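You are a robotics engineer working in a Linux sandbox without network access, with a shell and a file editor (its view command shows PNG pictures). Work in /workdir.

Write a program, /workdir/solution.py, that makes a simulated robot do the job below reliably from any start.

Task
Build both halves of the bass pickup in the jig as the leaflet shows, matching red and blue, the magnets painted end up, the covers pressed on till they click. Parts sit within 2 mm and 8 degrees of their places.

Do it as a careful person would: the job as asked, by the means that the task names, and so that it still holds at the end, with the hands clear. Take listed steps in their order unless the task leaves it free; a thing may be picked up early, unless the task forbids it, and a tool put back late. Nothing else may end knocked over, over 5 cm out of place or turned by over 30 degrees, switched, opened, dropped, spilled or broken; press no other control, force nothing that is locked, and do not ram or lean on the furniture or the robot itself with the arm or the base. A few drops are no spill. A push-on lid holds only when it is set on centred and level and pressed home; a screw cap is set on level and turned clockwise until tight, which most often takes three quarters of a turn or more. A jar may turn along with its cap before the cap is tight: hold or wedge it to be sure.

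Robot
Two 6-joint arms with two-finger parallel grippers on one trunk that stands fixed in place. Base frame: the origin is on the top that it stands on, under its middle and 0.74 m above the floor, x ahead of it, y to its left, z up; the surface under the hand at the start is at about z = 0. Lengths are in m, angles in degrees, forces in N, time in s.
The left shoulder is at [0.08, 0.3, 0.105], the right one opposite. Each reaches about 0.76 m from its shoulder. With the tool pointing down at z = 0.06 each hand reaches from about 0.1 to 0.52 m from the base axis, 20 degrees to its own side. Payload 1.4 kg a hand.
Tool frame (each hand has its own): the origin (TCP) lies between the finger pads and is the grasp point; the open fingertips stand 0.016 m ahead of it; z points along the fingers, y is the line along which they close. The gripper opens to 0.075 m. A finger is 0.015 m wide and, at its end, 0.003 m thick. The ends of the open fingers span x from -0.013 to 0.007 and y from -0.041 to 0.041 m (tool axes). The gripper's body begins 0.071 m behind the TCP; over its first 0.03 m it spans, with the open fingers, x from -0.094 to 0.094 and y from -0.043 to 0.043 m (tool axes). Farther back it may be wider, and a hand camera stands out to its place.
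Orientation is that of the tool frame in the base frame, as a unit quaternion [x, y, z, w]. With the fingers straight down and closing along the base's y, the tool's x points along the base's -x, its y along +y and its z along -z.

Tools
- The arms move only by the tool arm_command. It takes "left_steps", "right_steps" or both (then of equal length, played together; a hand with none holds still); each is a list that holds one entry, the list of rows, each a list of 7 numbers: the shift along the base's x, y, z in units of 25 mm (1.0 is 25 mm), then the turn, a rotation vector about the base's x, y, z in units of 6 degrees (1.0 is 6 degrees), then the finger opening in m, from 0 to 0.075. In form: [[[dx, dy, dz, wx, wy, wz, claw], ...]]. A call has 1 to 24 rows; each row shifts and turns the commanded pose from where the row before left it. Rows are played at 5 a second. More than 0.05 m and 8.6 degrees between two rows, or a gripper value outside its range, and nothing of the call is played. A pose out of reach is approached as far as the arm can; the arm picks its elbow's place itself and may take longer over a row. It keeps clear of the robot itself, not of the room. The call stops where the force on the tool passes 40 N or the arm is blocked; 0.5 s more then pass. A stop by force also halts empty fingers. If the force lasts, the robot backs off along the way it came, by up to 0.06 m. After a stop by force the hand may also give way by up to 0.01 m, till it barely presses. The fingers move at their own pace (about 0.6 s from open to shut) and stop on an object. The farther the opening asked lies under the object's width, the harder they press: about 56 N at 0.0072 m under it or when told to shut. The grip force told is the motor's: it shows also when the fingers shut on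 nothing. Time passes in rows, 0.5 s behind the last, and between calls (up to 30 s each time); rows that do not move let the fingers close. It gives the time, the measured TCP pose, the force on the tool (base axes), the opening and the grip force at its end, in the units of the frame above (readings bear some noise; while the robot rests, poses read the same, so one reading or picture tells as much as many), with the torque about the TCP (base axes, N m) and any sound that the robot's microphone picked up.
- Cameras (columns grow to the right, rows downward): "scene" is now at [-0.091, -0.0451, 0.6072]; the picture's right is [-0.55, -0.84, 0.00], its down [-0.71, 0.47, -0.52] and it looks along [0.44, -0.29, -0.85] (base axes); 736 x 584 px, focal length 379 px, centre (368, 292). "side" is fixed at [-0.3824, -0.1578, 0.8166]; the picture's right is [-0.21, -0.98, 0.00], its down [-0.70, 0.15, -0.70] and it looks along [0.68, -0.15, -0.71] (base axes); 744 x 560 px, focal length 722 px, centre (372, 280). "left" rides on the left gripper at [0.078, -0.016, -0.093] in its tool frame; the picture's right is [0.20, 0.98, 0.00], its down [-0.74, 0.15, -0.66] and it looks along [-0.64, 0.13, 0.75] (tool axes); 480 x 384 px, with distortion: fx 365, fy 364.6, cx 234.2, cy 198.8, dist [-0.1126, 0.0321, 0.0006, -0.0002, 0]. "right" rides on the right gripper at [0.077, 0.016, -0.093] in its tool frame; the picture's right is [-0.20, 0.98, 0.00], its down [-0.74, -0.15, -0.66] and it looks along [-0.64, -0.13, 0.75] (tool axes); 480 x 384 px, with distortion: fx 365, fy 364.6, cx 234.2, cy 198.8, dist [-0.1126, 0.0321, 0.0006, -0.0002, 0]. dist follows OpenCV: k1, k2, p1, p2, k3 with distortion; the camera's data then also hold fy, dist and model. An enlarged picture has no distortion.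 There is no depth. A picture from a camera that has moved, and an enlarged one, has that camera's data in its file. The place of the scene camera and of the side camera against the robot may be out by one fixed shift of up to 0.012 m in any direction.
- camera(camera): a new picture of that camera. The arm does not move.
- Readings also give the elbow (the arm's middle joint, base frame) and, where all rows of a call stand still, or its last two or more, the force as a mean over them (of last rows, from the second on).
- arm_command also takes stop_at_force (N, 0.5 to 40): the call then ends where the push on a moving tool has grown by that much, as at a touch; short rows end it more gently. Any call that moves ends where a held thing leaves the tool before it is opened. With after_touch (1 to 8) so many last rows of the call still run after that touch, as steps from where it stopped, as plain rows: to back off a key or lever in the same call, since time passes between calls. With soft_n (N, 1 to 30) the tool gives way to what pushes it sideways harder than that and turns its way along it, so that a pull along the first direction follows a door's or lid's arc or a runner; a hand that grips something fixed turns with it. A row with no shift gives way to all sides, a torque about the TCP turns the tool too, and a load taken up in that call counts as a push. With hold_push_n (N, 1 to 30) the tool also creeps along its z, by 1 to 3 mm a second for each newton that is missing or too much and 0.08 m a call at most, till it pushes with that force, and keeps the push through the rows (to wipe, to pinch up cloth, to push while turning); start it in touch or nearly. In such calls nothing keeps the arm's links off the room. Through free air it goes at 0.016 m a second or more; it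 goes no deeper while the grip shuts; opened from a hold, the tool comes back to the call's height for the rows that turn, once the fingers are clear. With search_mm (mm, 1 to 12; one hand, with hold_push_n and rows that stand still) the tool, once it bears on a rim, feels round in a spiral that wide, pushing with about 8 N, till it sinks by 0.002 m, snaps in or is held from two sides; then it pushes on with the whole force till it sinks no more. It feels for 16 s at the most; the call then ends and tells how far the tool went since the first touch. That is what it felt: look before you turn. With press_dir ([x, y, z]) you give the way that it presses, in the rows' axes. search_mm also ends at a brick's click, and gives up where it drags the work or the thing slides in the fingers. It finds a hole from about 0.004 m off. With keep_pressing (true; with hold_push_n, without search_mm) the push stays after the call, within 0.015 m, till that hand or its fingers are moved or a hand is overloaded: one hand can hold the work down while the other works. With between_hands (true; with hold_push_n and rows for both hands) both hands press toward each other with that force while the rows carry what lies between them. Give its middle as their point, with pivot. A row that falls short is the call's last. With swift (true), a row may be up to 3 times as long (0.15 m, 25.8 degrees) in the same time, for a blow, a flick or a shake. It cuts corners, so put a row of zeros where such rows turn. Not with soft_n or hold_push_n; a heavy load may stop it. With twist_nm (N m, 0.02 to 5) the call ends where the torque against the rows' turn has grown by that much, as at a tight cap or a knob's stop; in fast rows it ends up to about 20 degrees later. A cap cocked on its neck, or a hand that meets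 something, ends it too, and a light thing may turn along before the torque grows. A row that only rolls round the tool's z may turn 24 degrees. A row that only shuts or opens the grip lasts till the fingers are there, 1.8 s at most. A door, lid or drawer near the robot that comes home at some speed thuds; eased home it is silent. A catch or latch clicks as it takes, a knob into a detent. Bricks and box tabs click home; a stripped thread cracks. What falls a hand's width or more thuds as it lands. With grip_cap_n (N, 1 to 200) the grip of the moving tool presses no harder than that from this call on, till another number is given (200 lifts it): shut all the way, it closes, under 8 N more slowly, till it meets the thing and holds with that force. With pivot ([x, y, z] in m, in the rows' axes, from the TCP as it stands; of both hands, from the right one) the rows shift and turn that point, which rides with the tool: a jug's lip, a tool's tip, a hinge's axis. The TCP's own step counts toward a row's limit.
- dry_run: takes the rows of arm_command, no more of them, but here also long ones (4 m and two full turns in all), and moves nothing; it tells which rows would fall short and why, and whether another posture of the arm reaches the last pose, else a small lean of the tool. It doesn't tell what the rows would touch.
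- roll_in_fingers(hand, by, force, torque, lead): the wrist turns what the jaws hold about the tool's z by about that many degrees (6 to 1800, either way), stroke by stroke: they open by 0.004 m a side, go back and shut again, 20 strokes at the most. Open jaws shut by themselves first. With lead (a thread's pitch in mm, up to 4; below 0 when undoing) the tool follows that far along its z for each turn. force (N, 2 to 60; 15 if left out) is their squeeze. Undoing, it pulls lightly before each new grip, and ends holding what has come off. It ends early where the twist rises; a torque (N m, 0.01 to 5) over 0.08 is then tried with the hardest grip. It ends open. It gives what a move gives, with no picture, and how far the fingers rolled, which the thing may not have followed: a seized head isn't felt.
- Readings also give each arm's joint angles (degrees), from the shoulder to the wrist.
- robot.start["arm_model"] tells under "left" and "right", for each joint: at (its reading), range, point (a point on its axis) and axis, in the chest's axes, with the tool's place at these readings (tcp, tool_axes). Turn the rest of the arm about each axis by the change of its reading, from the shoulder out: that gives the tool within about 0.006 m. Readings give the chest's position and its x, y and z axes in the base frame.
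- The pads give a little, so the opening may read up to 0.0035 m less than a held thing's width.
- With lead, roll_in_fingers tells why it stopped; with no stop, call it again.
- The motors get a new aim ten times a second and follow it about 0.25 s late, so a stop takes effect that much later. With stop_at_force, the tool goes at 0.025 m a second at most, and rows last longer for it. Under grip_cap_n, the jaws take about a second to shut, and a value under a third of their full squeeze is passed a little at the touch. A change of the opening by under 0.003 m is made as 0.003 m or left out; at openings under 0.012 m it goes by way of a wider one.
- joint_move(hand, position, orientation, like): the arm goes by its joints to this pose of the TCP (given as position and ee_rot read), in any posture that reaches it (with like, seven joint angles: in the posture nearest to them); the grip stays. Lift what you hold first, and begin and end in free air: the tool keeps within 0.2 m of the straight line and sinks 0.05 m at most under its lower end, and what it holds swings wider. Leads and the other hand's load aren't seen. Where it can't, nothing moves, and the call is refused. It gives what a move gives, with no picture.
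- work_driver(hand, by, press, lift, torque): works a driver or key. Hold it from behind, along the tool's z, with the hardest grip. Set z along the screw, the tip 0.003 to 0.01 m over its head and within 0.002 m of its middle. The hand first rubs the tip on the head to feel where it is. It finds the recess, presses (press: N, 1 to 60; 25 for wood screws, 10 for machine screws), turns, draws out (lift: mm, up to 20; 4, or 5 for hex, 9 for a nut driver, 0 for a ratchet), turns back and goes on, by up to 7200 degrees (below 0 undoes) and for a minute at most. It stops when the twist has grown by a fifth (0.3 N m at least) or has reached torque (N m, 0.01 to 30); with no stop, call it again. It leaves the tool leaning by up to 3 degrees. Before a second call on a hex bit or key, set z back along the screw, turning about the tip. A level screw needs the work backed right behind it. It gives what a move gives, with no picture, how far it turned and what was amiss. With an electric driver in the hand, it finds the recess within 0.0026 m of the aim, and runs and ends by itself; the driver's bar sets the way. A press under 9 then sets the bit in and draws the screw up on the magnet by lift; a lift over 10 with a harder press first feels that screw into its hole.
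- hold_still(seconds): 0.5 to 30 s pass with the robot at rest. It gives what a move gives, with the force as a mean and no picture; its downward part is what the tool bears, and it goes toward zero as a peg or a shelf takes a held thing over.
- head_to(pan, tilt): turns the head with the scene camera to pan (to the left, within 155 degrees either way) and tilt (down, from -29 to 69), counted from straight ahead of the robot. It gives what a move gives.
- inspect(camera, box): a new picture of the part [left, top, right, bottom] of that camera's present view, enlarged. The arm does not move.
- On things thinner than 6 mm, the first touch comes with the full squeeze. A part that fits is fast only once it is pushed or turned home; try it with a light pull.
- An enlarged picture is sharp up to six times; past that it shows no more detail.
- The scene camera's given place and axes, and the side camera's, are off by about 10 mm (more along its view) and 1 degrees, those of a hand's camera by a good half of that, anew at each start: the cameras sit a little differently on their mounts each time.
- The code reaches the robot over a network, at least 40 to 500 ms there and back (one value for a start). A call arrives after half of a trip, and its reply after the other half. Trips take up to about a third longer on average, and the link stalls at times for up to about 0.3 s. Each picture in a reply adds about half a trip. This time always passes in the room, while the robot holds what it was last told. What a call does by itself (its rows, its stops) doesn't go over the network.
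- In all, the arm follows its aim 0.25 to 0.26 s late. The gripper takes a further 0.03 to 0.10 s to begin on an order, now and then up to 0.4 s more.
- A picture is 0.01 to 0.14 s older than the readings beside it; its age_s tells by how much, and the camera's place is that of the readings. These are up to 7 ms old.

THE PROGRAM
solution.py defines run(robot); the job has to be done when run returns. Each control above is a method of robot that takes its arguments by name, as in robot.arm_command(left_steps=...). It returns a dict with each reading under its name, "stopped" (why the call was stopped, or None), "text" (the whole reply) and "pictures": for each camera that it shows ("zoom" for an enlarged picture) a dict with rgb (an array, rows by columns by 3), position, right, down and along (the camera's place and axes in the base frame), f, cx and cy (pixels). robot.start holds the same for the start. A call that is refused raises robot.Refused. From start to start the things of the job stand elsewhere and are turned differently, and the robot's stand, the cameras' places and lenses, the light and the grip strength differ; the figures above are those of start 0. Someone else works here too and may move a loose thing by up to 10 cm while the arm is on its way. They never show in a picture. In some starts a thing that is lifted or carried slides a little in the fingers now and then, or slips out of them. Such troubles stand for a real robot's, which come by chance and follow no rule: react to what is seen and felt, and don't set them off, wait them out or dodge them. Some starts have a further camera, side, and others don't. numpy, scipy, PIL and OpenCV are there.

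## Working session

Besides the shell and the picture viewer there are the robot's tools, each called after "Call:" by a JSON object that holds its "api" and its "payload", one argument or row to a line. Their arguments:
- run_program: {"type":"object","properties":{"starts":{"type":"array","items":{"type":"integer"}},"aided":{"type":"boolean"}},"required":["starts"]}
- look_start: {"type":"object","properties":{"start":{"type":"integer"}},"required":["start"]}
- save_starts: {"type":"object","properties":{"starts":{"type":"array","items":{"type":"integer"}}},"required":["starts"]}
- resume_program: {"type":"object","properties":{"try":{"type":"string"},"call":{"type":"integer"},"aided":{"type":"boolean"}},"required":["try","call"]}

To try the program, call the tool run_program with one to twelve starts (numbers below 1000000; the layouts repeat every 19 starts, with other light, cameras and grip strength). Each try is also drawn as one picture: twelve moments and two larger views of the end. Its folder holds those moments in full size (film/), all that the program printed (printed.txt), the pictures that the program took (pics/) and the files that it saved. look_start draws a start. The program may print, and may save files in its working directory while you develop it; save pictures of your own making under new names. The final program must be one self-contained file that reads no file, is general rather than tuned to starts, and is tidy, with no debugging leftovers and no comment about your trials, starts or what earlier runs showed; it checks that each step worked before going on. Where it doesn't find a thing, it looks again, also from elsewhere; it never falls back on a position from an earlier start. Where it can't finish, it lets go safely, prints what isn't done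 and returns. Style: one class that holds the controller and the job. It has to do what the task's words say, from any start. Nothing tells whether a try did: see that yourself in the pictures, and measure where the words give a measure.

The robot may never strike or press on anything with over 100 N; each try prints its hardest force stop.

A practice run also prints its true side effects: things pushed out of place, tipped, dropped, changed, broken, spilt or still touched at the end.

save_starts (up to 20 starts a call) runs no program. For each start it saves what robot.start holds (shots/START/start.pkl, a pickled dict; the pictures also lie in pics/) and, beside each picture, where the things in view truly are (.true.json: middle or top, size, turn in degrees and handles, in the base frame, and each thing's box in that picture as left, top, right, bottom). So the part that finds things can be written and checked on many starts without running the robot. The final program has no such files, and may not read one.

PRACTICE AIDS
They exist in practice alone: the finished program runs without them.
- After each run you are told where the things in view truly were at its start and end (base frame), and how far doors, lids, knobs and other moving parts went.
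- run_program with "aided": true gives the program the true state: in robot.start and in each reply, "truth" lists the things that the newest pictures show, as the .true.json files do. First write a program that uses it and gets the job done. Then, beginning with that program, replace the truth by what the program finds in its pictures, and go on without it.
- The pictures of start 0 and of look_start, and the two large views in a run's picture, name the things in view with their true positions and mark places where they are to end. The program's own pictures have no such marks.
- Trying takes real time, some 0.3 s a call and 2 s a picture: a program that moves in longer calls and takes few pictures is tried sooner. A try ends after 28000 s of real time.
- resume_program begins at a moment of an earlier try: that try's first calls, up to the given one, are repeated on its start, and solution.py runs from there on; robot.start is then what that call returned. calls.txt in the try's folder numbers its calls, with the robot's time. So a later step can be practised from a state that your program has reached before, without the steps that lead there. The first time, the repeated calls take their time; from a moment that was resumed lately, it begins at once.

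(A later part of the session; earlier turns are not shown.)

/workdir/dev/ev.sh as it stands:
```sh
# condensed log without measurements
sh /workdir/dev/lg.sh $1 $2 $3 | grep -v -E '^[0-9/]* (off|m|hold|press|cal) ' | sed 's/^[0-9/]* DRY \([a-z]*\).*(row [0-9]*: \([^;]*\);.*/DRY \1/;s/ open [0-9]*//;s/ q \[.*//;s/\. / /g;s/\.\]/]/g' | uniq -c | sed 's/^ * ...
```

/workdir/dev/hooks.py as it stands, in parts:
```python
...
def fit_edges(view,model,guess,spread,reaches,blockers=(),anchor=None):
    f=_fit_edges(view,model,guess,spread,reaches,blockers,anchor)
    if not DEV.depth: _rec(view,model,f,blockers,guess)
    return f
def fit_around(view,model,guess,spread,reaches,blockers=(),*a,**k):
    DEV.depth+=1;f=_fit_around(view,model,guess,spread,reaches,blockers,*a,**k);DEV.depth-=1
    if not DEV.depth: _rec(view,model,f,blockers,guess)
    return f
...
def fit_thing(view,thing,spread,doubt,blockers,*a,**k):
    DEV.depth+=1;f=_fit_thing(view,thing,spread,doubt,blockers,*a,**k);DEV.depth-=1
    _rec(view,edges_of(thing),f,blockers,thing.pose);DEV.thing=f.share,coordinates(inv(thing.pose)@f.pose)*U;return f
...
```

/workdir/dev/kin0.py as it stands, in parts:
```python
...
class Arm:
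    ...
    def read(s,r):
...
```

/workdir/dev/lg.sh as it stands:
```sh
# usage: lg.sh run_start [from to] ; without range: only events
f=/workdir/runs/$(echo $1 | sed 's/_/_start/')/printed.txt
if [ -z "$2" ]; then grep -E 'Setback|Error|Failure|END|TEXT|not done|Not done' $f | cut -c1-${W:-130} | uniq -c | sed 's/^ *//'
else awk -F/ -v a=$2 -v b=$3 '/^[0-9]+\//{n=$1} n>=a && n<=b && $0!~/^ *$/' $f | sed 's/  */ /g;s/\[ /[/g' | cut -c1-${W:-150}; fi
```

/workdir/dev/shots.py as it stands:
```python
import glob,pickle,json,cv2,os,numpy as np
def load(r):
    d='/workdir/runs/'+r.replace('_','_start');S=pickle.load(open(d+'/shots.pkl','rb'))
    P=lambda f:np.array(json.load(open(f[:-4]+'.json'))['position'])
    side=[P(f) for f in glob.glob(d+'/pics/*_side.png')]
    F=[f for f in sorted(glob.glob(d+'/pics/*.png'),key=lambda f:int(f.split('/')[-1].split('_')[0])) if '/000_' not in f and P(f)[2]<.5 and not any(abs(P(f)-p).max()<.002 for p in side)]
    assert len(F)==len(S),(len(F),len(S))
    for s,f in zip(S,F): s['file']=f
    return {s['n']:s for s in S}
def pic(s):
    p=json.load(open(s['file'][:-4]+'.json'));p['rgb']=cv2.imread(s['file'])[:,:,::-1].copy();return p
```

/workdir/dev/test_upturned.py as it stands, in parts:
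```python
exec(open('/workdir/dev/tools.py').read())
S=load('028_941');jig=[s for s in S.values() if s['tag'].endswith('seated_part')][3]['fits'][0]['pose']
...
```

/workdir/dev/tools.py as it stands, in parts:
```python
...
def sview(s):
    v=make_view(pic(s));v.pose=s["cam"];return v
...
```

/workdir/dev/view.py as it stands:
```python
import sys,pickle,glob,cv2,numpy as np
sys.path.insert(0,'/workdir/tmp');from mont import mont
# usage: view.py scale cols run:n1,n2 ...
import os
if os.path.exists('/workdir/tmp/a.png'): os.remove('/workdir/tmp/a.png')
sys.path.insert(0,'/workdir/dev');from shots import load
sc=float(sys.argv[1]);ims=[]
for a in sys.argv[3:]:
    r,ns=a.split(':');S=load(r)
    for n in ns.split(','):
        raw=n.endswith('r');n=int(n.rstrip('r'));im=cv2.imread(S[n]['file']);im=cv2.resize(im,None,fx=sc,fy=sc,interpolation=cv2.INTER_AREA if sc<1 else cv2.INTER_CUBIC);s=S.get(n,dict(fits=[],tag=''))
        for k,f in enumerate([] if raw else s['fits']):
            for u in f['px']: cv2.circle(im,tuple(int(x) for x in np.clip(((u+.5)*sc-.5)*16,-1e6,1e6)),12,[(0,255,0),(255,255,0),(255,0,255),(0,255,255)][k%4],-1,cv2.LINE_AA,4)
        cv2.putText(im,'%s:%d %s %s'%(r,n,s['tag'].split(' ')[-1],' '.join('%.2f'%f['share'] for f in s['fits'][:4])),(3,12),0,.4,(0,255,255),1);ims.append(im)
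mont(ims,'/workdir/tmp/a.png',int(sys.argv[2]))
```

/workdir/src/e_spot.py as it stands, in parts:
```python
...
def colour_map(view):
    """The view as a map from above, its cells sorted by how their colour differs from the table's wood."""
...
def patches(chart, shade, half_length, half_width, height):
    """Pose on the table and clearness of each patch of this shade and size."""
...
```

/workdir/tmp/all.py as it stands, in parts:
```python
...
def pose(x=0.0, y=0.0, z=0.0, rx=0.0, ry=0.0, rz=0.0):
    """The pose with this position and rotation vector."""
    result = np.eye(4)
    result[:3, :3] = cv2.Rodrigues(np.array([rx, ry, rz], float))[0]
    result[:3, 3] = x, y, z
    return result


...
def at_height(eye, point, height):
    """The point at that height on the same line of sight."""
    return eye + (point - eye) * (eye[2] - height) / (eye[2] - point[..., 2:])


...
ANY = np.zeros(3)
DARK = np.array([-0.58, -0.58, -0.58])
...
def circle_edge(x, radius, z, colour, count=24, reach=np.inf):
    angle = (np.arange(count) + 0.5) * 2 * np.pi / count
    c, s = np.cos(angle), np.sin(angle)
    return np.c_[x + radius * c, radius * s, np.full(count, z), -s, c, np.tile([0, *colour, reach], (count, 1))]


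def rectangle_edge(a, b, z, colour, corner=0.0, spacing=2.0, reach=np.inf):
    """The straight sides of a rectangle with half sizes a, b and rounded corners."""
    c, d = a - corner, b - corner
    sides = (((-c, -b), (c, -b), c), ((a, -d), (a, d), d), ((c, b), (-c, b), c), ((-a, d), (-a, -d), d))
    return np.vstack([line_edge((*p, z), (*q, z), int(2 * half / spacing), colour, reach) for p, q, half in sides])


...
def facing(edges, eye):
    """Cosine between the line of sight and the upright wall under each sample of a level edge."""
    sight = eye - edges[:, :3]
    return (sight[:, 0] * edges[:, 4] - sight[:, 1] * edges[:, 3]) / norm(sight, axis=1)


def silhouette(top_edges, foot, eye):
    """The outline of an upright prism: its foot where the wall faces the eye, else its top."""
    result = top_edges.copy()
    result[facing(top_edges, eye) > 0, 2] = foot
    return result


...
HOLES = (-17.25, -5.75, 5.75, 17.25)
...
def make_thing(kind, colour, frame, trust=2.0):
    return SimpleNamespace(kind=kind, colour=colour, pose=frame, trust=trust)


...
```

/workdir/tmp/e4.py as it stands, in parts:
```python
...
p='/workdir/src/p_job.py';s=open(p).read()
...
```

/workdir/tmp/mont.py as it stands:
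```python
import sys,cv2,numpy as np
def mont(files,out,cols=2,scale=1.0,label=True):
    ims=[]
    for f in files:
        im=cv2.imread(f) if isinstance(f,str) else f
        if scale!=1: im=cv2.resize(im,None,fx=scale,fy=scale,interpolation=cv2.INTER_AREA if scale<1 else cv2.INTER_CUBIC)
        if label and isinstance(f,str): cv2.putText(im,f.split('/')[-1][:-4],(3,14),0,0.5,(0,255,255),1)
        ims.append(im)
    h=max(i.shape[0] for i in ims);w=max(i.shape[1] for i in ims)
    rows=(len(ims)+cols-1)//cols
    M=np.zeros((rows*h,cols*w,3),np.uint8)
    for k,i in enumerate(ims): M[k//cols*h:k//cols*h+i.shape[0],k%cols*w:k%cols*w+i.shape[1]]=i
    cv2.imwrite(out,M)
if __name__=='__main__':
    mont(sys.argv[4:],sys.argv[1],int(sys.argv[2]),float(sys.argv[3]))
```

Call:
{"api": "run_program", "payload": {
  "starts": [957,959,961,963,965,206,208,191,192,193],
  "aided": true
}}

```text
start 957: the program ran to its end; ended at 1661 s after 850 calls; force stops 0; side effects: none; picture: runs/029_start957/film.png
truly, at the start (base frame, m): base plate middle [0.235, 0.176, 0.004], turned -132.0 degrees; red coil middle [0.379, -0.005, 0.007], turned 15.0 degrees; red magnet middle [0.094, 0.094, 0.009], turned -2.0 degrees; red magnet middle [0.146, -0.028, 0.015], turned -32.0 degrees; red magnet middle [0.175, -0.046, 0.015], turned -32.0 degrees; base plate middle [0.478, -0.095, 0.004], turned -19.0 degrees; blue coil middle [0.248, -0.26, 0.007], turned -140.0 degrees; blue magnet middle [0.384, -0.273, 0.009], turned 31.0 degrees; blue magnet middle [0.434, -0.354, 0.015], turned -57.0 degrees; blue magnet middle [0.627, -0.335, 0.009], turned 15.0 degrees; blue magnet middle [0.61, -0.402, 0.009], turned -133.0 degrees; pickup cover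 middle [0.22, -0.189, 0.006], turned -122.0 degrees; pickup cover middle [0.562, -0.19, 0.006], turned 169.0 degrees; magnet holder middle [0.443, -0.368, 0.006], turned -57.0 degrees; pickup leaflet middle [0.559, 0.079, 0.133], turned -49.0 degrees; magnet holder middle [0.16, -0.037, 0.006], turned -32.0 degrees
truly, at the end (base frame, m): base plate middle [0.392, -0.199, 0.022], turned 135.0 degrees; red coil middle [0.323, -0.131, 0.028], turned -45.0 degrees; red magnet middle [0.327, -0.135, 0.03], turned -47.0 degrees; red magnet middle [0.318, -0.127, 0.03], turned -69.0 degrees; red magnet middle [0.335, -0.144, 0.03], turned 120.0 degrees; base plate middle [0.323, -0.131, 0.022], turned -45.0 degrees; blue coil middle [0.392, -0.199, 0.028], turned 135.0 degrees; blue magnet middle [0.38, -0.187, 0.03], turned 179.0 degrees; blue magnet middle [0.388, -0.195, 0.03], turned 79.0 degrees; blue magnet middle [0.396, -0.203, 0.03], turned -30.0 degrees; blue magnet middle [0.404, -0.211, 0.03], turned -150.0 degrees; pickup cover middle [0.323, -0.131, 0.032], turned 135.0 degrees; pickup cover middle [0.392, -0.199, 0.032], turned 134.0 degrees; magnet holder middle [0.443, -0.368, 0.006], turned -57.0 degrees

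start 959: the program ran to its end; ended at 1589 s after 914 calls; force stops 0; side effects: none; picture: runs/029_start959/film.png
truly, at the start (base frame, m): base plate middle [0.343, 0.091, 0.004], turned 150.0 degrees; red coil middle [0.474, 0.229, 0.007], turned 39.0 degrees; red magnet middle [0.499, 0.319, 0.009], turned -69.0 degrees; red magnet middle [0.566, 0.345, 0.009], turned 80.0 degrees; red magnet middle [0.429, 0.373, 0.015], turned -136.0 degrees; red magnet middle [0.257, 0.387, 0.009], turned -151.0 degrees; base plate middle [0.236, 0.059, 0.004], turned -127.0 degrees; blue coil middle [0.437, 0.138, 0.007], turned -160.0 degrees; blue magnet middle [0.23, 0.239, 0.009], turned -154.0 degrees; blue magnet middle [0.239, 0.053, 0.012], turned 98.0 degrees; blue magnet middle [0.108, 0.188, 0.015], turned -119.0 degrees; blue magnet middle [0.05, 0.085, 0.009], turned 170.0 degrees; pickup cover middle [0.293, 0.486, 0.006], turned -147.0 degrees; pickup cover middle [0.263, -0.013, 0.006], turned -175.0 degrees; magnet holder middle [0.441, 0.385, 0.006], turned -136.0 degrees; pickup leaflet middle [0.554, 0.029, 0.133], turned -132.0 degrees
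truly, at the end (base frame, m): base plate middle [0.363, 0.242, 0.022], turned -135.0 degrees; red coil middle [0.363, 0.242, 0.028], turned 45.0 degrees; red magnet middle [0.367, 0.247, 0.03], turned 148.0 degrees; red magnet middle [0.35, 0.23, 0.03], turned 119.0 degrees; red magnet middle [0.375, 0.254, 0.03], turned -91.0 degrees; red magnet middle [0.358, 0.238, 0.03], turned -113.0 degrees; base plate middle [0.296, 0.173, 0.022], turned 45.0 degrees; blue coil middle [0.295, 0.173, 0.028], turned -135.0 degrees; blue magnet middle [0.307, 0.185, 0.03], turned 63.0 degrees; blue magnet middle [0.292, 0.169, 0.03], turned 147.0 degrees; blue magnet middle [0.3, 0.177, 0.03], turned 105.0 degrees; blue magnet middle [0.284, 0.161, 0.03], turned 0.0 degrees; pickup cover middle [0.363, 0.242, 0.032], turned -135.0 degrees; pickup cover middle [0.41, 0.097, 0.006], turned -95.0 degrees; magnet holder middle [0.116, 0.202, 0.006], turned -119.0 degrees; magnet holder middle [0.441, 0.385, 0.006], turned -136.0 degrees

start 961: the program ran to its end; ended at 1007 s after 535 calls; force stops 0; side effects: none; picture: runs/029_start961/film.png
truly, at the start (base frame, m): base plate middle [0.189, 0.101, 0.004], turned -71.0 degrees; red coil middle [0.161, -0.294, 0.007], turned -119.0 degrees; red magnet middle [0.234, 0.026, 0.009], turned -69.0 degrees; red magnet middle [0.206, 0.018, 0.009], turned -145.0 degrees; red magnet middle [0.228, -0.038, 0.009], turned 117.0 degrees; red magnet middle [0.425, -0.012, 0.009], turned -143.0 degrees; base plate middle [0.456, -0.138, 0.004], turned -46.0 degrees; blue coil middle [0.469, -0.045, 0.007], turned -54.0 degrees; blue magnet middle [0.497, -0.088, 0.009], turned 128.0 degrees; blue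 magnet middle [0.475, -0.277, 0.009], turned 27.0 degrees; blue magnet middle [0.533, -0.332, 0.009], turned -79.0 degrees; blue magnet middle [0.61, -0.343, 0.009], turned 103.0 degrees; pickup cover middle [0.288, -0.01, 0.006], turned -42.0 degrees; pickup cover middle [0.385, -0.059, 0.006], turned 93.0 degrees; magnet holder middle [0.479, -0.349, 0.006], turned -45.0 degrees; magnet holder middle [0.175, -0.045, 0.006], turned -45.0 degrees
truly, at the end (base frame, m): base plate middle [0.365, -0.096, 0.004], turned 134.0 degrees; red coil middle [0.161, -0.294, 0.007], turned -119.0 degrees; red magnet middle [0.234, 0.026, 0.009], turned -69.0 degrees; red magnet middle [0.206, 0.018, 0.009], turned -145.0 degrees; red magnet middle [0.228, -0.038, 0.009], turned 117.0 degrees; red magnet middle [0.425, -0.012, 0.009], turned -143.0 degrees; base plate middle [0.324, -0.131, 0.022], turned 134.0 degrees; blue coil middle [0.469, -0.045, 0.007], turned -54.0 degrees; blue magnet middle [0.497, -0.088, 0.009], turned 128.0 degrees; blue magnet middle [0.475, -0.277, 0.009], turned 27.0 degrees; blue magnet middle [0.533, -0.332, 0.009], turned -79.0 degrees; blue magnet middle [0.61, -0.343, 0.009], turned 103.0 degrees; pickup cover middle [0.288, -0.01, 0.006], turned -42.0 degrees; pickup cover middle [0.389, -0.052, 0.006], turned 98.0 degrees; magnet holder middle [0.479, -0.349, 0.006], turned -45.0 degrees; magnet holder middle [0.175, -0.045, 0.006], turned -45.0 degrees

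start 963: the program ran to its end; ended at 1208 s after 767 calls; force stops 0; side effects: none; picture: runs/029_start963/film.png
truly, at the start (base frame, m): base plate middle [0.257, 0.151, 0.004], turned 158.0 degrees; red coil middle [0.012, -0.119, 0.007], turned 172.0 degrees; red magnet middle [-0.019, 0.095, 0.009], turned 39.0 degrees; red magnet middle [0.18, 0.238, 0.009], turned -37.0 degrees; red magnet middle [0.134, -0.093, 0.009], turned 60.0 degrees; red magnet middle [0.101, -0.107, 0.009], turned -130.0 degrees; base plate middle [0.606, -0.301, 0.004], turned 59.0 degrees; blue coil middle [0.422, -0.052, 0.007], turned -57.0 degrees; blue magnet middle [0.232, -0.217, 0.009], turned 4.0 degrees; blue magnet middle [0.352, -0.284, 0.015], turned -31.0 degrees; blue magnet middle [0.485, -0.228, 0.009], turned -129.0 degrees; blue magnet middle [0.483, -0.347, 0.009], turned -36.0 degrees; pickup cover middle [0.345, -0.018, 0.006], turned -115.0 degrees; pickup cover middle [0.44, -0.154, 0.006], turned 150.0 degrees; magnet holder middle [0.367, -0.292, 0.006], turned -31.0 degrees; pickup leaflet middle [0.568, 0.018, 0.133], turned -46.0 degrees
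truly, at the end (base frame, m): base plate middle [0.253, -0.061, 0.022], turned -45.0 degrees; red coil middle [0.252, -0.061, 0.028], turned -45.0 degrees; red magnet middle [0.256, -0.065, 0.03], turned -5.0 degrees; red magnet middle [0.264, -0.073, 0.03], turned 7.0 degrees; red magnet middle [0.24, -0.049, 0.03], turned 23.0 degrees; red magnet middle [0.248, -0.057, 0.03], turned 180.0 degrees; base plate middle [0.321, -0.129, 0.022], turned -45.0 degrees; blue coil middle [0.32, -0.129, 0.028], turned 135.0 degrees; blue magnet middle [0.307, -0.116, 0.03], turned -150.0 degrees; blue magnet middle [0.316, -0.124, 0.03], turned -78.0 degrees; blue magnet middle [0.324, -0.133, 0.03], turned 0.0 degrees; blue magnet middle [0.332, -0.141, 0.03], turned -88.0 degrees; pickup cover middle [0.253, -0.061, 0.032], turned 135.0 degrees; pickup cover middle [0.321, -0.129, 0.032], turned 135.0 degrees; magnet holder middle [0.367, -0.292, 0.006], turned -31.0 degrees

start 965: the program ran to its end; ended at 1790 s after 908 calls; force stops 0; side effects: none; picture: runs/029_start965/film.png
truly, at the start (base frame, m): base plate middle [0.43, -0.002, 0.004], turned 179.0 degrees; red coil middle [0.116, 0.055, 0.007], turned -173.0 degrees; red magnet middle [0.339, 0.431, 0.009], turned 79.0 degrees; red magnet middle [0.315, 0.345, 0.009], turned 68.0 degrees; red magnet middle [0.171, 0.275, 0.009], turned 54.0 degrees; red magnet middle [0.422, 0.094, 0.009], turned -175.0 degrees; base plate middle [0.366, -0.229, 0.004], turned -54.0 degrees; blue coil middle [0.116, -0.13, 0.007], turned 60.0 degrees; blue magnet middle [0.358, 0.029, 0.009], turned 124.0 degrees; blue magnet middle [0.164, -0.09, 0.009], turned -49.0 degrees; blue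 magnet middle [0.249, -0.177, 0.015], turned -95.0 degrees; blue magnet middle [0.175, -0.126, 0.009], turned 157.0 degrees; pickup cover middle [0.33, 0.231, 0.006], turned -65.0 degrees; pickup cover middle [0.424, -0.081, 0.006], turned 135.0 degrees; magnet holder middle [0.242, 0.295, 0.006], turned -90.0 degrees; magnet holder middle [0.25, -0.16, 0.006], turned -95.0 degrees
truly, at the end (base frame, m): base plate middle [0.286, 0.128, 0.022], turned 90.0 degrees; red coil middle [0.285, 0.129, 0.028], turned 90.0 degrees; red magnet middle [0.286, 0.123, 0.03], turned -11.0 degrees; red magnet middle [0.286, 0.135, 0.03], turned -19.0 degrees; red magnet middle [0.285, 0.111, 0.03], turned -137.0 degrees; red magnet middle [0.286, 0.146, 0.03], turned 97.0 degrees; base plate middle [0.286, 0.032, 0.022], turned -90.0 degrees; blue coil middle [0.286, 0.033, 0.028], turned 90.0 degrees; blue magnet middle [0.286, 0.05, 0.03], turned 33.0 degrees; blue magnet middle [0.286, 0.027, 0.03], turned -105.0 degrees; blue magnet middle [0.286, 0.016, 0.03], turned -6.0 degrees; blue magnet middle [0.286, 0.039, 0.03], turned 71.0 degrees; pickup cover middle [0.286, 0.128, 0.032], turned -90.0 degrees; pickup cover middle [0.368, -0.033, 0.006], turned 41.0 degrees; magnet holder middle [0.242, 0.295, 0.006], turned -90.0 degrees; magnet holder middle [0.25, -0.159, 0.006], turned -95.0 degrees

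start 206: the program ran to its end; ended at 998 s after 699 calls; force stops 0; side effects: none; picture: runs/029_start206/film.png
truly, at the start (base frame, m): base plate middle [0.316, 0.138, 0.004], turned -165.0 degrees; red coil middle [0.25, -0.301, 0.007], turned -31.0 degrees; red magnet middle [0.173, 0.021, 0.009], turned -121.0 degrees; red magnet middle [0.154, -0.042, 0.015], turned -49.0 degrees; red magnet middle [0.258, -0.05, 0.009], turned 27.0 degrees; red magnet middle [0.364, -0.08, 0.009], turned 93.0 degrees; base plate middle [0.735, -0.313, 0.004], turned -12.0 degrees; blue coil middle [0.517, -0.258, 0.007], turned 54.0 degrees; blue magnet middle [0.301, -0.215, 0.009], turned -149.0 degrees; blue magnet middle [0.568, -0.213, 0.009], turned -178.0 degrees; blue magnet middle [0.489, -0.406, 0.015], turned -37.0 degrees; blue magnet middle [0.662, -0.219, 0.009], turned 58.0 degrees; pickup cover middle [0.426, -0.034, 0.006], turned 5.0 degrees; pickup cover middle [0.338, -0.367, 0.006], turned -97.0 degrees; magnet holder middle [0.476, -0.396, 0.006], turned -37.0 degrees; magnet holder middle [0.165, -0.055, 0.006], turned -49.0 degrees
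truly, at the end (base frame, m): base plate middle [0.323, -0.131, 0.022], turned 135.0 degrees; red magnet middle [0.335, -0.144, 0.03], turned -165.0 degrees; red magnet middle [0.327, -0.135, 0.03], turned -90.0 degrees; red magnet middle [0.318, -0.128, 0.03], turned 152.0 degrees; red magnet middle [0.31, -0.119, 0.03], turned 51.0 degrees; base plate middle [0.391, -0.199, 0.022], turned -45.0 degrees; blue coil middle [0.391, -0.199, 0.028], turned -45.0 degrees; blue magnet middle [0.378, -0.187, 0.03], turned 168.0 degrees; blue magnet middle [0.386, -0.195, 0.03], turned 143.0 degrees; blue magnet middle [0.395, -0.203, 0.03], turned 80.0 degrees; blue magnet middle [0.403, -0.212, 0.03], turned -6.0 degrees; pickup cover middle [0.323, -0.131, 0.032], turned -45.0 degrees; pickup cover middle [0.391, -0.199, 0.032], turned 136.0 degrees; magnet holder middle [0.475, -0.396, 0.006], turned -37.0 degrees; magnet holder middle [0.165, -0.055, 0.006], turned -49.0 degrees

start 208: the program ran to its end; ended at 826 s after 587 calls; force stops 0; side effects: none; picture: runs/029_start208/film.png
truly, at the start (base frame, m): base plate middle [0.194, -0.205, 0.004], turned 112.0 degrees; red coil middle [0.346, -0.264, 0.007], turned 152.0 degrees; red magnet middle [0.103, 0.007, 0.009], turned -139.0 degrees; red magnet middle [0.194, 0.013, 0.015], turned -33.0 degrees; red magnet middle [0.222, -0.006, 0.015], turned -33.0 degrees; red magnet middle [0.272, -0.072, 0.009], turned -106.0 degrees; base plate middle [0.523, -0.166, 0.004], turned 31.0 degrees; blue coil middle [0.616, -0.261, 0.007], turned -57.0 degrees; blue magnet middle [0.446, -0.226, 0.009], turned -162.0 degrees; blue magnet middle [0.446, -0.404, 0.015], turned -23.0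 degrees; blue magnet middle [0.72, -0.285, 0.009], turned -98.0 degrees; blue magnet middle [0.601, -0.306, 0.009], turned -24.0 degrees; pickup cover middle [0.455, -0.104, 0.006], turned 113.0 degrees; pickup cover middle [0.357, -0.013, 0.006], turned -16.0 degrees; magnet holder middle [0.462, -0.411, 0.006], turned -23.0 degrees; magnet holder middle [0.208, 0.004, 0.006], turned -33.0 degrees
truly, at the end (base frame, m): base plate middle [0.324, -0.131, 0.022], turned -45.0 degrees; red coil middle [0.324, -0.131, 0.028], turned 135.0 degrees; red magnet middle [0.336, -0.143, 0.03], turned -177.0 degrees; red magnet middle [0.328, -0.135, 0.03], turned -90.0 degrees; red magnet middle [0.32, -0.127, 0.03], turned -90.0 degrees; red magnet middle [0.312, -0.118, 0.03], turned -151.0 degrees; base plate middle [0.392, -0.199, 0.022], turned -45.0 degrees; blue coil middle [0.391, -0.199, 0.028], turned 135.0 degrees; blue magnet middle [0.387, -0.195, 0.03], turned -30.0 degrees; blue magnet middle [0.379, -0.186, 0.03], turned -63.0 degrees; blue magnet middle [0.403, -0.211, 0.03], turned 14.0 degrees; blue magnet middle [0.396, -0.203, 0.03], turned -57.0 degrees; pickup cover middle [0.392, -0.199, 0.032], turned 134.0 degrees; pickup cover middle [0.324, -0.131, 0.032], turned -45.0 degrees; magnet holder middle [0.461, -0.411, 0.006], turned -23.0 degrees

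start 191: the program ran to its end; ended at 838 s after 563 calls; force stops 0; side effects: none; picture: runs/029_start191/film.png
truly, at the start (base frame, m): base plate middle [0.217, 0.123, 0.004], turned -44.0 degrees; red coil middle [0.249, -0.009, 0.007], turned 46.0 degrees; red magnet middle [0.149, 0.067, 0.009], turned -138.0 degrees; red magnet middle [0.19, 0.002, 0.009], turned 83.0 degrees; red magnet middle [0.306, -0.048, 0.009], turned -127.0 degrees; red magnet middle [0.437, -0.12, 0.009], turned -111.0 degrees; base plate middle [0.351, -0.012, 0.004], turned 42.0 degrees; blue coil middle [0.723, -0.222, 0.007], turned -165.0 degrees; blue magnet middle [0.451, -0.157, 0.009], turned -50.0 degrees; blue magnet middle [0.471, -0.39, 0.015], turned -19.0 degrees; blue magnet middle [0.503, -0.401, 0.015], turned -19.0 degrees; blue magnet middle [0.601, -0.345, 0.009], turned 167.0 degrees; pickup cover middle [0.194, -0.209, 0.006], turned -98.0 degrees; pickup cover middle [0.546, -0.274, 0.006], turned 105.0 degrees; magnet holder middle [0.487, -0.396, 0.006], turned -19.0 degrees; pickup leaflet middle [0.565, 0.063, 0.133], turned -47.0 degrees
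truly, at the end (base frame, m): base plate middle [0.391, -0.199, 0.022], turned 135.0 degrees; red coil middle [0.323, -0.132, 0.028], turned -45.0 degrees; red magnet middle [0.336, -0.144, 0.03], turned 179.0 degrees; red magnet middle [0.327, -0.136, 0.03], turned 30.0 degrees; red magnet middle [0.311, -0.12, 0.03], turned 180.0 degrees; red magnet middle [0.319, -0.128, 0.03], turned 30.0 degrees; base plate middle [0.323, -0.131, 0.022], turned -45.0 degrees; blue coil middle [0.391, -0.199, 0.028], turned 135.0 degrees; blue magnet middle [0.378, -0.187, 0.03], turned -90.0 degrees; blue magnet middle [0.386, -0.195, 0.03], turned 119.0 degrees; blue magnet middle [0.394, -0.203, 0.03], turned 119.0 degrees; blue magnet middle [0.403, -0.212, 0.03], turned 120.0 degrees; pickup cover middle [0.323, -0.131, 0.032], turned 135.0 degrees; pickup cover middle [0.391, -0.199, 0.032], turned -46.0 degrees; magnet holder middle [0.489, -0.396, 0.006], turned -19.0 degrees

start 192: the program ran to its end; ended at 1182 s after 799 calls; force stops 0; side effects: none; picture: runs/029_start192/film.png
truly, at the start (base frame, m): base plate middle [0.236, -0.354, 0.004], turned 60.0 degrees; red coil middle [0.41, -0.23, 0.007], turned -46.0 degrees; red magnet middle [0.105, -0.032, 0.009], turned -127.0 degrees; red magnet middle [0.191, 0.045, 0.009], turned -122.0 degrees; red magnet middle [0.221, -0.13, 0.009], turned -176.0 degrees; red magnet middle [0.335, -0.098, 0.009], turned 123.0 degrees; base plate middle [0.363, -0.434, 0.004], turned 86.0 degrees; blue coil middle [0.523, -0.532, 0.007], turned -123.0 degrees; blue magnet middle [0.397, -0.271, 0.009], turned -13.0 degrees; blue magnet middle [0.421, -0.363, 0.015], turned -22.0 degrees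; blue magnet middle [0.547, -0.423, 0.009], turned 99.0 degrees; blue magnet middle [0.597, -0.485, 0.009], turned -87.0 degrees; pickup cover middle [0.171, -0.069, 0.006], turned -3.0 degrees; pickup cover middle [0.483, -0.286, 0.006], turned 32.0 degrees; pickup leaflet middle [0.477, -0.042, 0.133], turned -45.0 degrees; magnet holder middle [0.436, -0.369, 0.006], turned -22.0 degrees
truly, at the end (base frame, m): base plate middle [0.253, -0.202, 0.022], turned -45.0 degrees; red coil middle [0.252, -0.202, 0.028], turned -45.0 degrees; red magnet middle [0.256, -0.206, 0.03], turned -178.0 degrees; red magnet middle [0.264, -0.214, 0.03], turned -180.0 degrees; red magnet middle [0.24, -0.19, 0.03], turned 144.0 degrees; red magnet middle [0.248, -0.198, 0.03], turned -105.0 degrees; base plate middle [0.321, -0.27, 0.022], turned 135.0 degrees; blue coil middle [0.321, -0.27, 0.028], turned 135.0 degrees; blue magnet middle [0.309, -0.258, 0.03], turned -59.0 degrees; blue magnet middle [0.317, -0.266, 0.03], turned -68.0 degrees; blue magnet middle [0.325, -0.274, 0.03], turned -120.0 degrees; blue magnet middle [0.333, -0.282, 0.03], turned -131.0 degrees; pickup cover middle [0.253, -0.202, 0.032], turned -45.0 degrees; pickup cover middle [0.321, -0.27, 0.032], turned -45.0 degrees; magnet holder middle [0.436, -0.369, 0.006], turned -22.0 degrees; pickup leaflet middle [0.477, -0.042, 0.133], turned -45.0 degrees

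start 193: the program ran to its end; ended at 1036 s after 749 calls; force stops 0; side effects: none; picture: runs/029_start193/film.png
truly, at the start (base frame, m): base plate middle [0.396, -0.047, 0.004], turned 120.0 degrees; red coil middle [0.151, -0.162, 0.007], turned -30.0 degrees; red magnet middle [0.283, 0.073, 0.009], turned -166.0 degrees; red magnet middle [0.154, -0.04, 0.015], turned -42.0 degrees; red magnet middle [0.231, -0.031, 0.009], turned -52.0 degrees; red magnet middle [0.321, -0.025, 0.009], turned -50.0 degrees; base plate middle [0.616, -0.362, 0.004], turned 106.0 degrees; blue coil middle [0.51, -0.195, 0.007], turned 25.0 degrees; blue magnet middle [0.447, -0.129, 0.009], turned 136.0 degrees; blue magnet middle [0.463, -0.243, 0.009], turned -10.0 degrees; blue magnet middle [0.415, -0.419, 0.009], turned 86.0 degrees; blue magnet middle [0.485, -0.287, 0.009], turned 149.0 degrees; pickup cover middle [0.249, -0.219, 0.006], turned 82.0 degrees; pickup cover middle [0.296, -0.295, 0.006], turned -22.0 degrees; magnet holder middle [0.479, -0.349, 0.006], turned -45.0 degrees; pickup leaflet middle [0.629, -0.033, 0.133], turned -53.0 degrees
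truly, at the end (base frame, m): base plate middle [0.323, -0.131, 0.022], turned 135.0 degrees; red coil middle [0.323, -0.131, 0.028], turned -45.0 degrees; red magnet middle [0.335, -0.144, 0.03], turned -36.0 degrees; red magnet middle [0.327, -0.135, 0.03], turned -90.0 degrees; red magnet middle [0.318, -0.127, 0.03], turned -90.0 degrees; red magnet middle [0.31, -0.119, 0.03], turned -91.0 degrees; base plate middle [0.391, -0.199, 0.022], turned -45.0 degrees; blue coil middle [0.391, -0.199, 0.028], turned -45.0 degrees; blue magnet middle [0.378, -0.187, 0.03], turned -61.0 degrees; blue magnet middle [0.386, -0.195, 0.03], turned 120.0 degrees; blue magnet middle [0.403, -0.212, 0.03], turned 43.0 degrees; blue magnet middle [0.394, -0.203, 0.03], turned 91.0 degrees; pickup cover middle [0.323, -0.131, 0.032], turned -45.0 degrees; pickup cover middle [0.391, -0.199, 0.032], turned 135.0 degrees; magnet holder middle [0.479, -0.349, 0.006], turned -45.0 degrees; magnet holder middle [0.166, -0.052, 0.006], turned -42.0 degrees
```

```bash
cd /workdir; for d in runs/029_*; do s=${d#*start}; echo "== $s"; W=100 sh dev/lg.sh 029_$s | grep -v "heard: snap" | head -20; done
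```

```text
== 191
1 Setback: the fingers missed the coil
1 563/838 END built 14 real 1697 cpu 95
== 192
2 Setback: the coil would not go in
1 799/1182 END built 14 real 2172 cpu 105
== 193
1 177/265 TEXT stopped in row 7 (right hand): the held thing left the tool; the commanded pose is now 
1 Setback: the right arm stopped: stopped in row 7 (right hand): the held thing left the tool; the com
1 Setback: the cover would not go in
1 749/1036 END built 14 real 2129 cpu 126
== 206
1 Setback: the coil would not go in
1 Setback: the fallen magnet is out of the hands' reach
2 Setback: the magnet is not where it was
1 699/998 END built 14 real 2046 cpu 138
== 208
1 Setback: the magnet is not where it was
1 587/826 END built 14 real 1685 cpu 106
== 957
1 42/75 TEXT stopped in row 7 (right hand): the held thing left the tool; the commanded pose is now th
1 Setback: the right arm stopped: stopped in row 7 (right hand): the held thing left the tool; the com
1 124/229 TEXT stopped in row 8 (right hand): the held thing left the tool; the commanded pose is now 
1 Setback: the right arm stopped: stopped in row 8 (right hand): the held thing left the tool; the com
1 191/342 TEXT stopped in row 14 (right hand): the held thing left the tool; the commanded pose is now
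1 Setback: TEST drop row 17 at [ 31.5 -18.6  77. ]
1 Setback: the magnet is not where it was
1 Setback: TEST drop row 12 at [-53.5   6.2  83.9]
1 317/610 TEXT stopped in row 8 (right hand): the held thing left the tool; the commanded pose is now 
1 Setback: the right arm stopped: stopped in row 8 (right hand): the held thing left the tool; the com
1 Setback: the magnet is out of the hands' reach
2 Setback: the fallen magnet is out of the hands' reach
1 463/930 TEXT stopped in row 22 (right hand): the held thing left the tool; the commanded pose is now
1 Setback: the right arm stopped: stopped in row 22 (right hand): the held thing left the tool; the co
1 Setback: the fallen magnet is out of the hands' reach
1 Setback: TEST drop row 11 at [  77.3 -138.    86.9]
1 850/1661 END built 14 real 2712 cpu 376
== 959
1 Setback: TEST drop row 11 at [-22.6   5.4  88.1]
3 Setback: the fallen magnet is not where it was
1 Setback: TEST drop row 21 at [79.5  0.4 83.5]
1 Setback: TEST drop row 8 at [45.6  6.6 79.1]
1 Setback: the cover did not click
1 Setback: the cover is not where it was
1 Setback: the cover is out of the hands' reach
1 Setback: the cover is not where it was
1     if time.time()-T0>LIMIT: raise RuntimeError('dev time limit')
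1 RuntimeError: dev time limit
1 914/1585 END built 13 real 3001 cpu 416
== 961
1 Setback: TEST drop row 21 at [-1.3 36.8 73.6]
1 Setback: the plate is not where it was
1 Setback: the plate is out of the hands' reach
4 Setback: the plate is not where it was
1 Setback: the plate is out of the hands' reach
2 Setback: the plate is not where it was
1 Not done, because there were too many setbacks. Still to go in: 1 plate(s), 2 coil(s), 8 magnet(s), 
1 535/1007 END built 1 real 2328 cpu 612
== 963
1 Setback: TEST drop row 3 at [52.1 12.9 76.7]
1 Setback: the coil is not where it was
1 Setback: TEST drop row 12 at [-143.4  -11.7   80.3]
1 Setback: the fallen magnet is out of the hands' reach
1 Setback: TEST drop row 11 at [30.5  7.6 84.3]
1 767/1208 END built 14 real 2175 cpu 219
== 965
1 Setback: TEST drop row 16 at [-53.7   5.5  85.2]
4 Setback: the fallen magnet is not where it was
1 Setback: the fallen magnet is out of the hands' reach
3 Setback: the fallen magnet is not where it was
1 Setback: TEST drop row 17 at [42.5  5.6 83.3]
1 Setback: the left arm fell short of its goal
1 Setback: TEST drop row 8 at [44.4  5.4 77.3]
2 Setback: the cover is not where it was
1     if time.time()-T0>LIMIT: raise RuntimeError('dev time limit')
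1 RuntimeError: dev time limit
1 908/1783 END built 13 real 3001 cpu 502
```

```bash
cd /workdir && for a in "029_959 740 914" "029_961 60 330" "029_965 780 908" "028_946 660 900"; do echo == $a; sh dev/ev.sh $a | grep -E "reloc|found|Setback" | sed 's/reloc \([0-9. ]*\)\[.*\] \(...\) z/reloc \1 \2 z/' | cut -c1-100 | tail -n 40| head -14; done
```

```text
== 029_959 740 914
Setback: the cover did not click
752/1222 reloc 0.43 0.44  cov z 27.0 true [295, 178, 80, 81] -135.0 179
Setback: the cover is not where it was
757/1234 found _cov(579,176,-2|1.3)
Setback: the cover is out of the hands' reach
883/1534 found _cov(403,96,18|1.3)
887/1542 reloc 0.16 0.22  cov z 17.8 true [410, 97, 0, 0] -95.0 180
Setback: the cover is not where it was
== 029_961 60 330
64/90 reloc 0.86  pla z 0.2 true [189, 101, 0, 0] -71.0 0
67/94 reloc 0.84  pla z 1.4 true [189, 101, 0, 0] -71.0 0
Setback: TEST drop row 21 at [-1.3 36.8 73.6]
163/245 found _cov(255,-33,0|1.7) _cov(351,-72,0|1.3) _pla(259,-144,5|1.3) rmag(174,-5,0|1.8) rmag(1
168/262 reloc 0.22 0.34  pla z 4.9 true [324, -131, 18, 18] 134.0 0
Setback: the plate is not where it was
205/324 found _pla(683,-756,6|1.2)
Setback: the plate is out of the hands' reach
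279/471 found _pla(337,-54,11|1.5) _pla(307,-91,18|1.4) _pla(261,-135,7|0.8)
285/492 reloc 0.26 0.31  pla z 10.6 true [365, -96, 0, 0] 134.0 180
Setback: the plate is not where it was
291/505 reloc 0.29 0.40  pla z 18.0 true [324, -131, 18, 18] 134.0 0
Setback: the plate is not where it was
297/519 found _pla(268,-16,0|1.2)
== 029_965 780 908
820/1565 reloc 0.98  cov z 1.8 true [424, -81, 0, 0] 135.0 0
823/1569 reloc 0.99  cov z -0.1 true [424, -81, 0, 0] 135.0 0
Setback: TEST drop row 8 at [44.4 5.4 77.3]
866/1654 found _cov(355,-28,0|1.2)
870/1694 reloc 0.52 0.63  cov z 0.0 true [368, -33, 0, 0] 41.0 180
Setback: the cover is not where it was
877/1708 reloc 0.20 0.28  cov z 0.0 true [286, 128, 26, 26] -90.0 0
Setback: the cover is not where it was
== 028_946 660 900
665/1096 reloc 0.22 0.35  cov z 2.5 true [370, 237, 0, 0] -30.0 180
Setback: the cover is not where it was
702/1190 found _cov(345,221,11|0.7)
748/1282 found _cov(495,155,1|1.3)
752/1299 reloc 0.32 0.54  cov z 1.0 true [370, 237, 0, 0] -30.0 180
Setback: the cover is not where it was
758/1309 reloc 0.19 0.30  cov z 10.6 true [370, 237, 0, 0] -30.0 180
Setback: the cover is not where it was
847/1535 found _cov(337,242,13|1.3)
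851/1548 reloc 0.48 0.88  cov z -8.4 true [370, 237, 0, 0] -30.0 180
854/1554 reloc 0.76  cov z -8.2 true [370, 237, 0, 0] -30.0 180
```

```bash
cd /workdir && python3 dev/view.py 0.5 4 029_959:752r,887r 029_961:284r,285r 029_965:869r,870r 028_946:851r,854r; sh dev/ev.sh 029_961 75 170 | cut -c1-300; sh dev/ev.sh 029_959 690 756 | cut -c1-120
```

```text
Setback: TEST drop row 21 at [-1.3 36.8 73.6]
82/120 SEARCH
163/245 found _cov(255,-33,0|1.7) _cov(351,-72,0|1.3) _pla(259,-144,5|1.3) rmag(174,-5,0|1.8) rmag(189,-50,6|1.5) rmag(201,4,0|1.7)
166/262 hover plate [259.5 -143.7 4.9] right RELAY tilt 34 cost 40
168/262 reloc 0.22 0.34 [0 0 0 -0 0 0] pla z 4.9 true [324, -131, 18, 18] 134.0 0
Setback: the plate is not where it was
170/270 SEARCH
694/1128 CHECK 0.66 0.67 0.92 [0.4 0.2 -2.3 0.4 -0.3 0.1] [0 0 0 0 0 0] true [295, 175, 35, 35] 45.0 180
Setback: the cover did not click
750/1222 hover cover [317.2 178 27 ] left direct tilt 0 cost 0
752/1222 reloc 0.43 0.44 [0 0 0 0 0 -0] cov z 27.0 true [295, 178, 80, 81] -135.0 179
Setback: the cover is not where it was
754/1229 SEARCH
```

View /workdir/tmp/a.png

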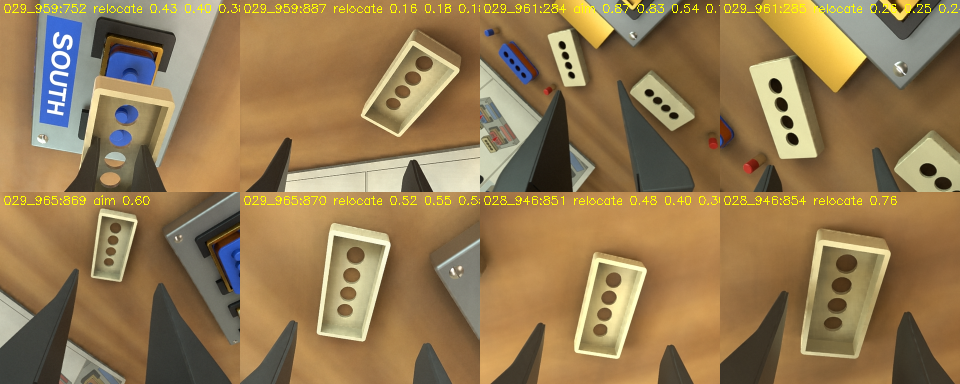

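```bash
cd /workdir && python3 - <<'E'
import glob,pickle,numpy as np
for f in sorted(glob.glob('runs/0*/shots.pkl')):
    try: S=pickle.load(open(f,'rb'))
    except Exception: continue
    seen={}
    for s in S:
        if not isinstance(s,dict) or not isinstance(s.get('truth'),list): continue
        for t in s['truth']:
            if t['name'].split()[-1] in('coil','cover','plate') and t['tilt']>35 and t['centre'][2]<.05: seen[t['name'],t['tilt']//20]=(t['name'],t['tilt'],round(t['centre'][2]*1000),s['n'])
    if seen: print(f.split('/')[1],list(seen.values()))
E
cat > tmp/q.py <<'E'
exec(open('/workdir/dev/tools.py').read())
def model(eye,w=2.2,fl=1.5):
    rim,lip=rectangle_edge(31,15,12,ANY,2,reach=1.3),rectangle_edge(31-w,15-w,12,ANY,1,reach=1.3)
    holes=np.vstack([circle_edge(x,4.74,fl,DARK) for x in HOLES]);holes=holes[(np.abs(at_height(eye,holes[:,:3],12))[:,:2]<(28.5,12.5)).all(axis=1)]
    return np.vstack([silhouette(rectangle_edge(31,15,12,ANY,2),0.3,eye),rim[facing(rim,eye)>.15],lip,holes])
C=[]
for r,n in (('029_959',887),('029_965',869),('029_965',870),('028_946',851),('028_946',854)):
    s=load(r)[n];v=sview(s);g=max(patches(colour_map(v),'cream',31,15,12),key=lambda p:p[1])
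    f=fit_around(v,model,g[0],[8,8,3,1,1,8],(4,3,2,1.2,.7,.4),s['fingers']);C.append((v,f.pose,s))
    u=fit_thing(v,make_thing('cover',None,g[0]),(8,2,1.5,8),4,s['fingers'])
    print(r,n,round(g[1],2),f.pose[:3,3],round(f.share,2),'upright',round(u.share,2))
for w in (1.4,1.7,2,2.3,2.6): print(w,[round(float(np.mean([fit_edges(v,lambda e:model(e,w,fl),P,[3,3,3,1,1,2],(1,.6,.3,.3),s['fingers']).share for v,P,s in C])),2) for fl in (1,1.5,2,2.5,3,3.5)])
E
python3 tmp/q.py
```

```text
028_start946 [('pickup cover', 180, 41, 1361), ('pickup cover', 177, 45, 1323)]
029_start959 [('pickup cover', 180, 6, 899), ('pickup cover', 172, 14, 883)]
029_start961 [('base plate', 180, 4, 531)]
029_start965 [('pickup cover', 180, 6, 890)]
029_959 887 0.59 [401.05 -27.34   0.73] 0.34 upright 0.32
029_965 869 0.64 [511.17 -30.58   0.02] 0.18 upright 0.16
029_965 870 0.57 [360.76 -30.87   0.4 ] 0.94 upright 0.57
028_946 851 0.46 [355.53 241.33  -0.42] 0.93 upright 0.54
028_946 854 0.3 [355.39 240.66  -0.67] 0.88 upright 0.53
1.4 [0.49, 0.51, 0.52, 0.51, 0.47, 0.39]
1.7 [0.49, 0.5, 0.54, 0.51, 0.47, 0.45]
2 [0.54, 0.58, 0.6, 0.6, 0.57, 0.48]
2.3 [0.62, 0.66, 0.69, 0.68, 0.66, 0.51]
2.6 [0.6, 0.62, 0.62, 0.66, 0.61, 0.55]
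```

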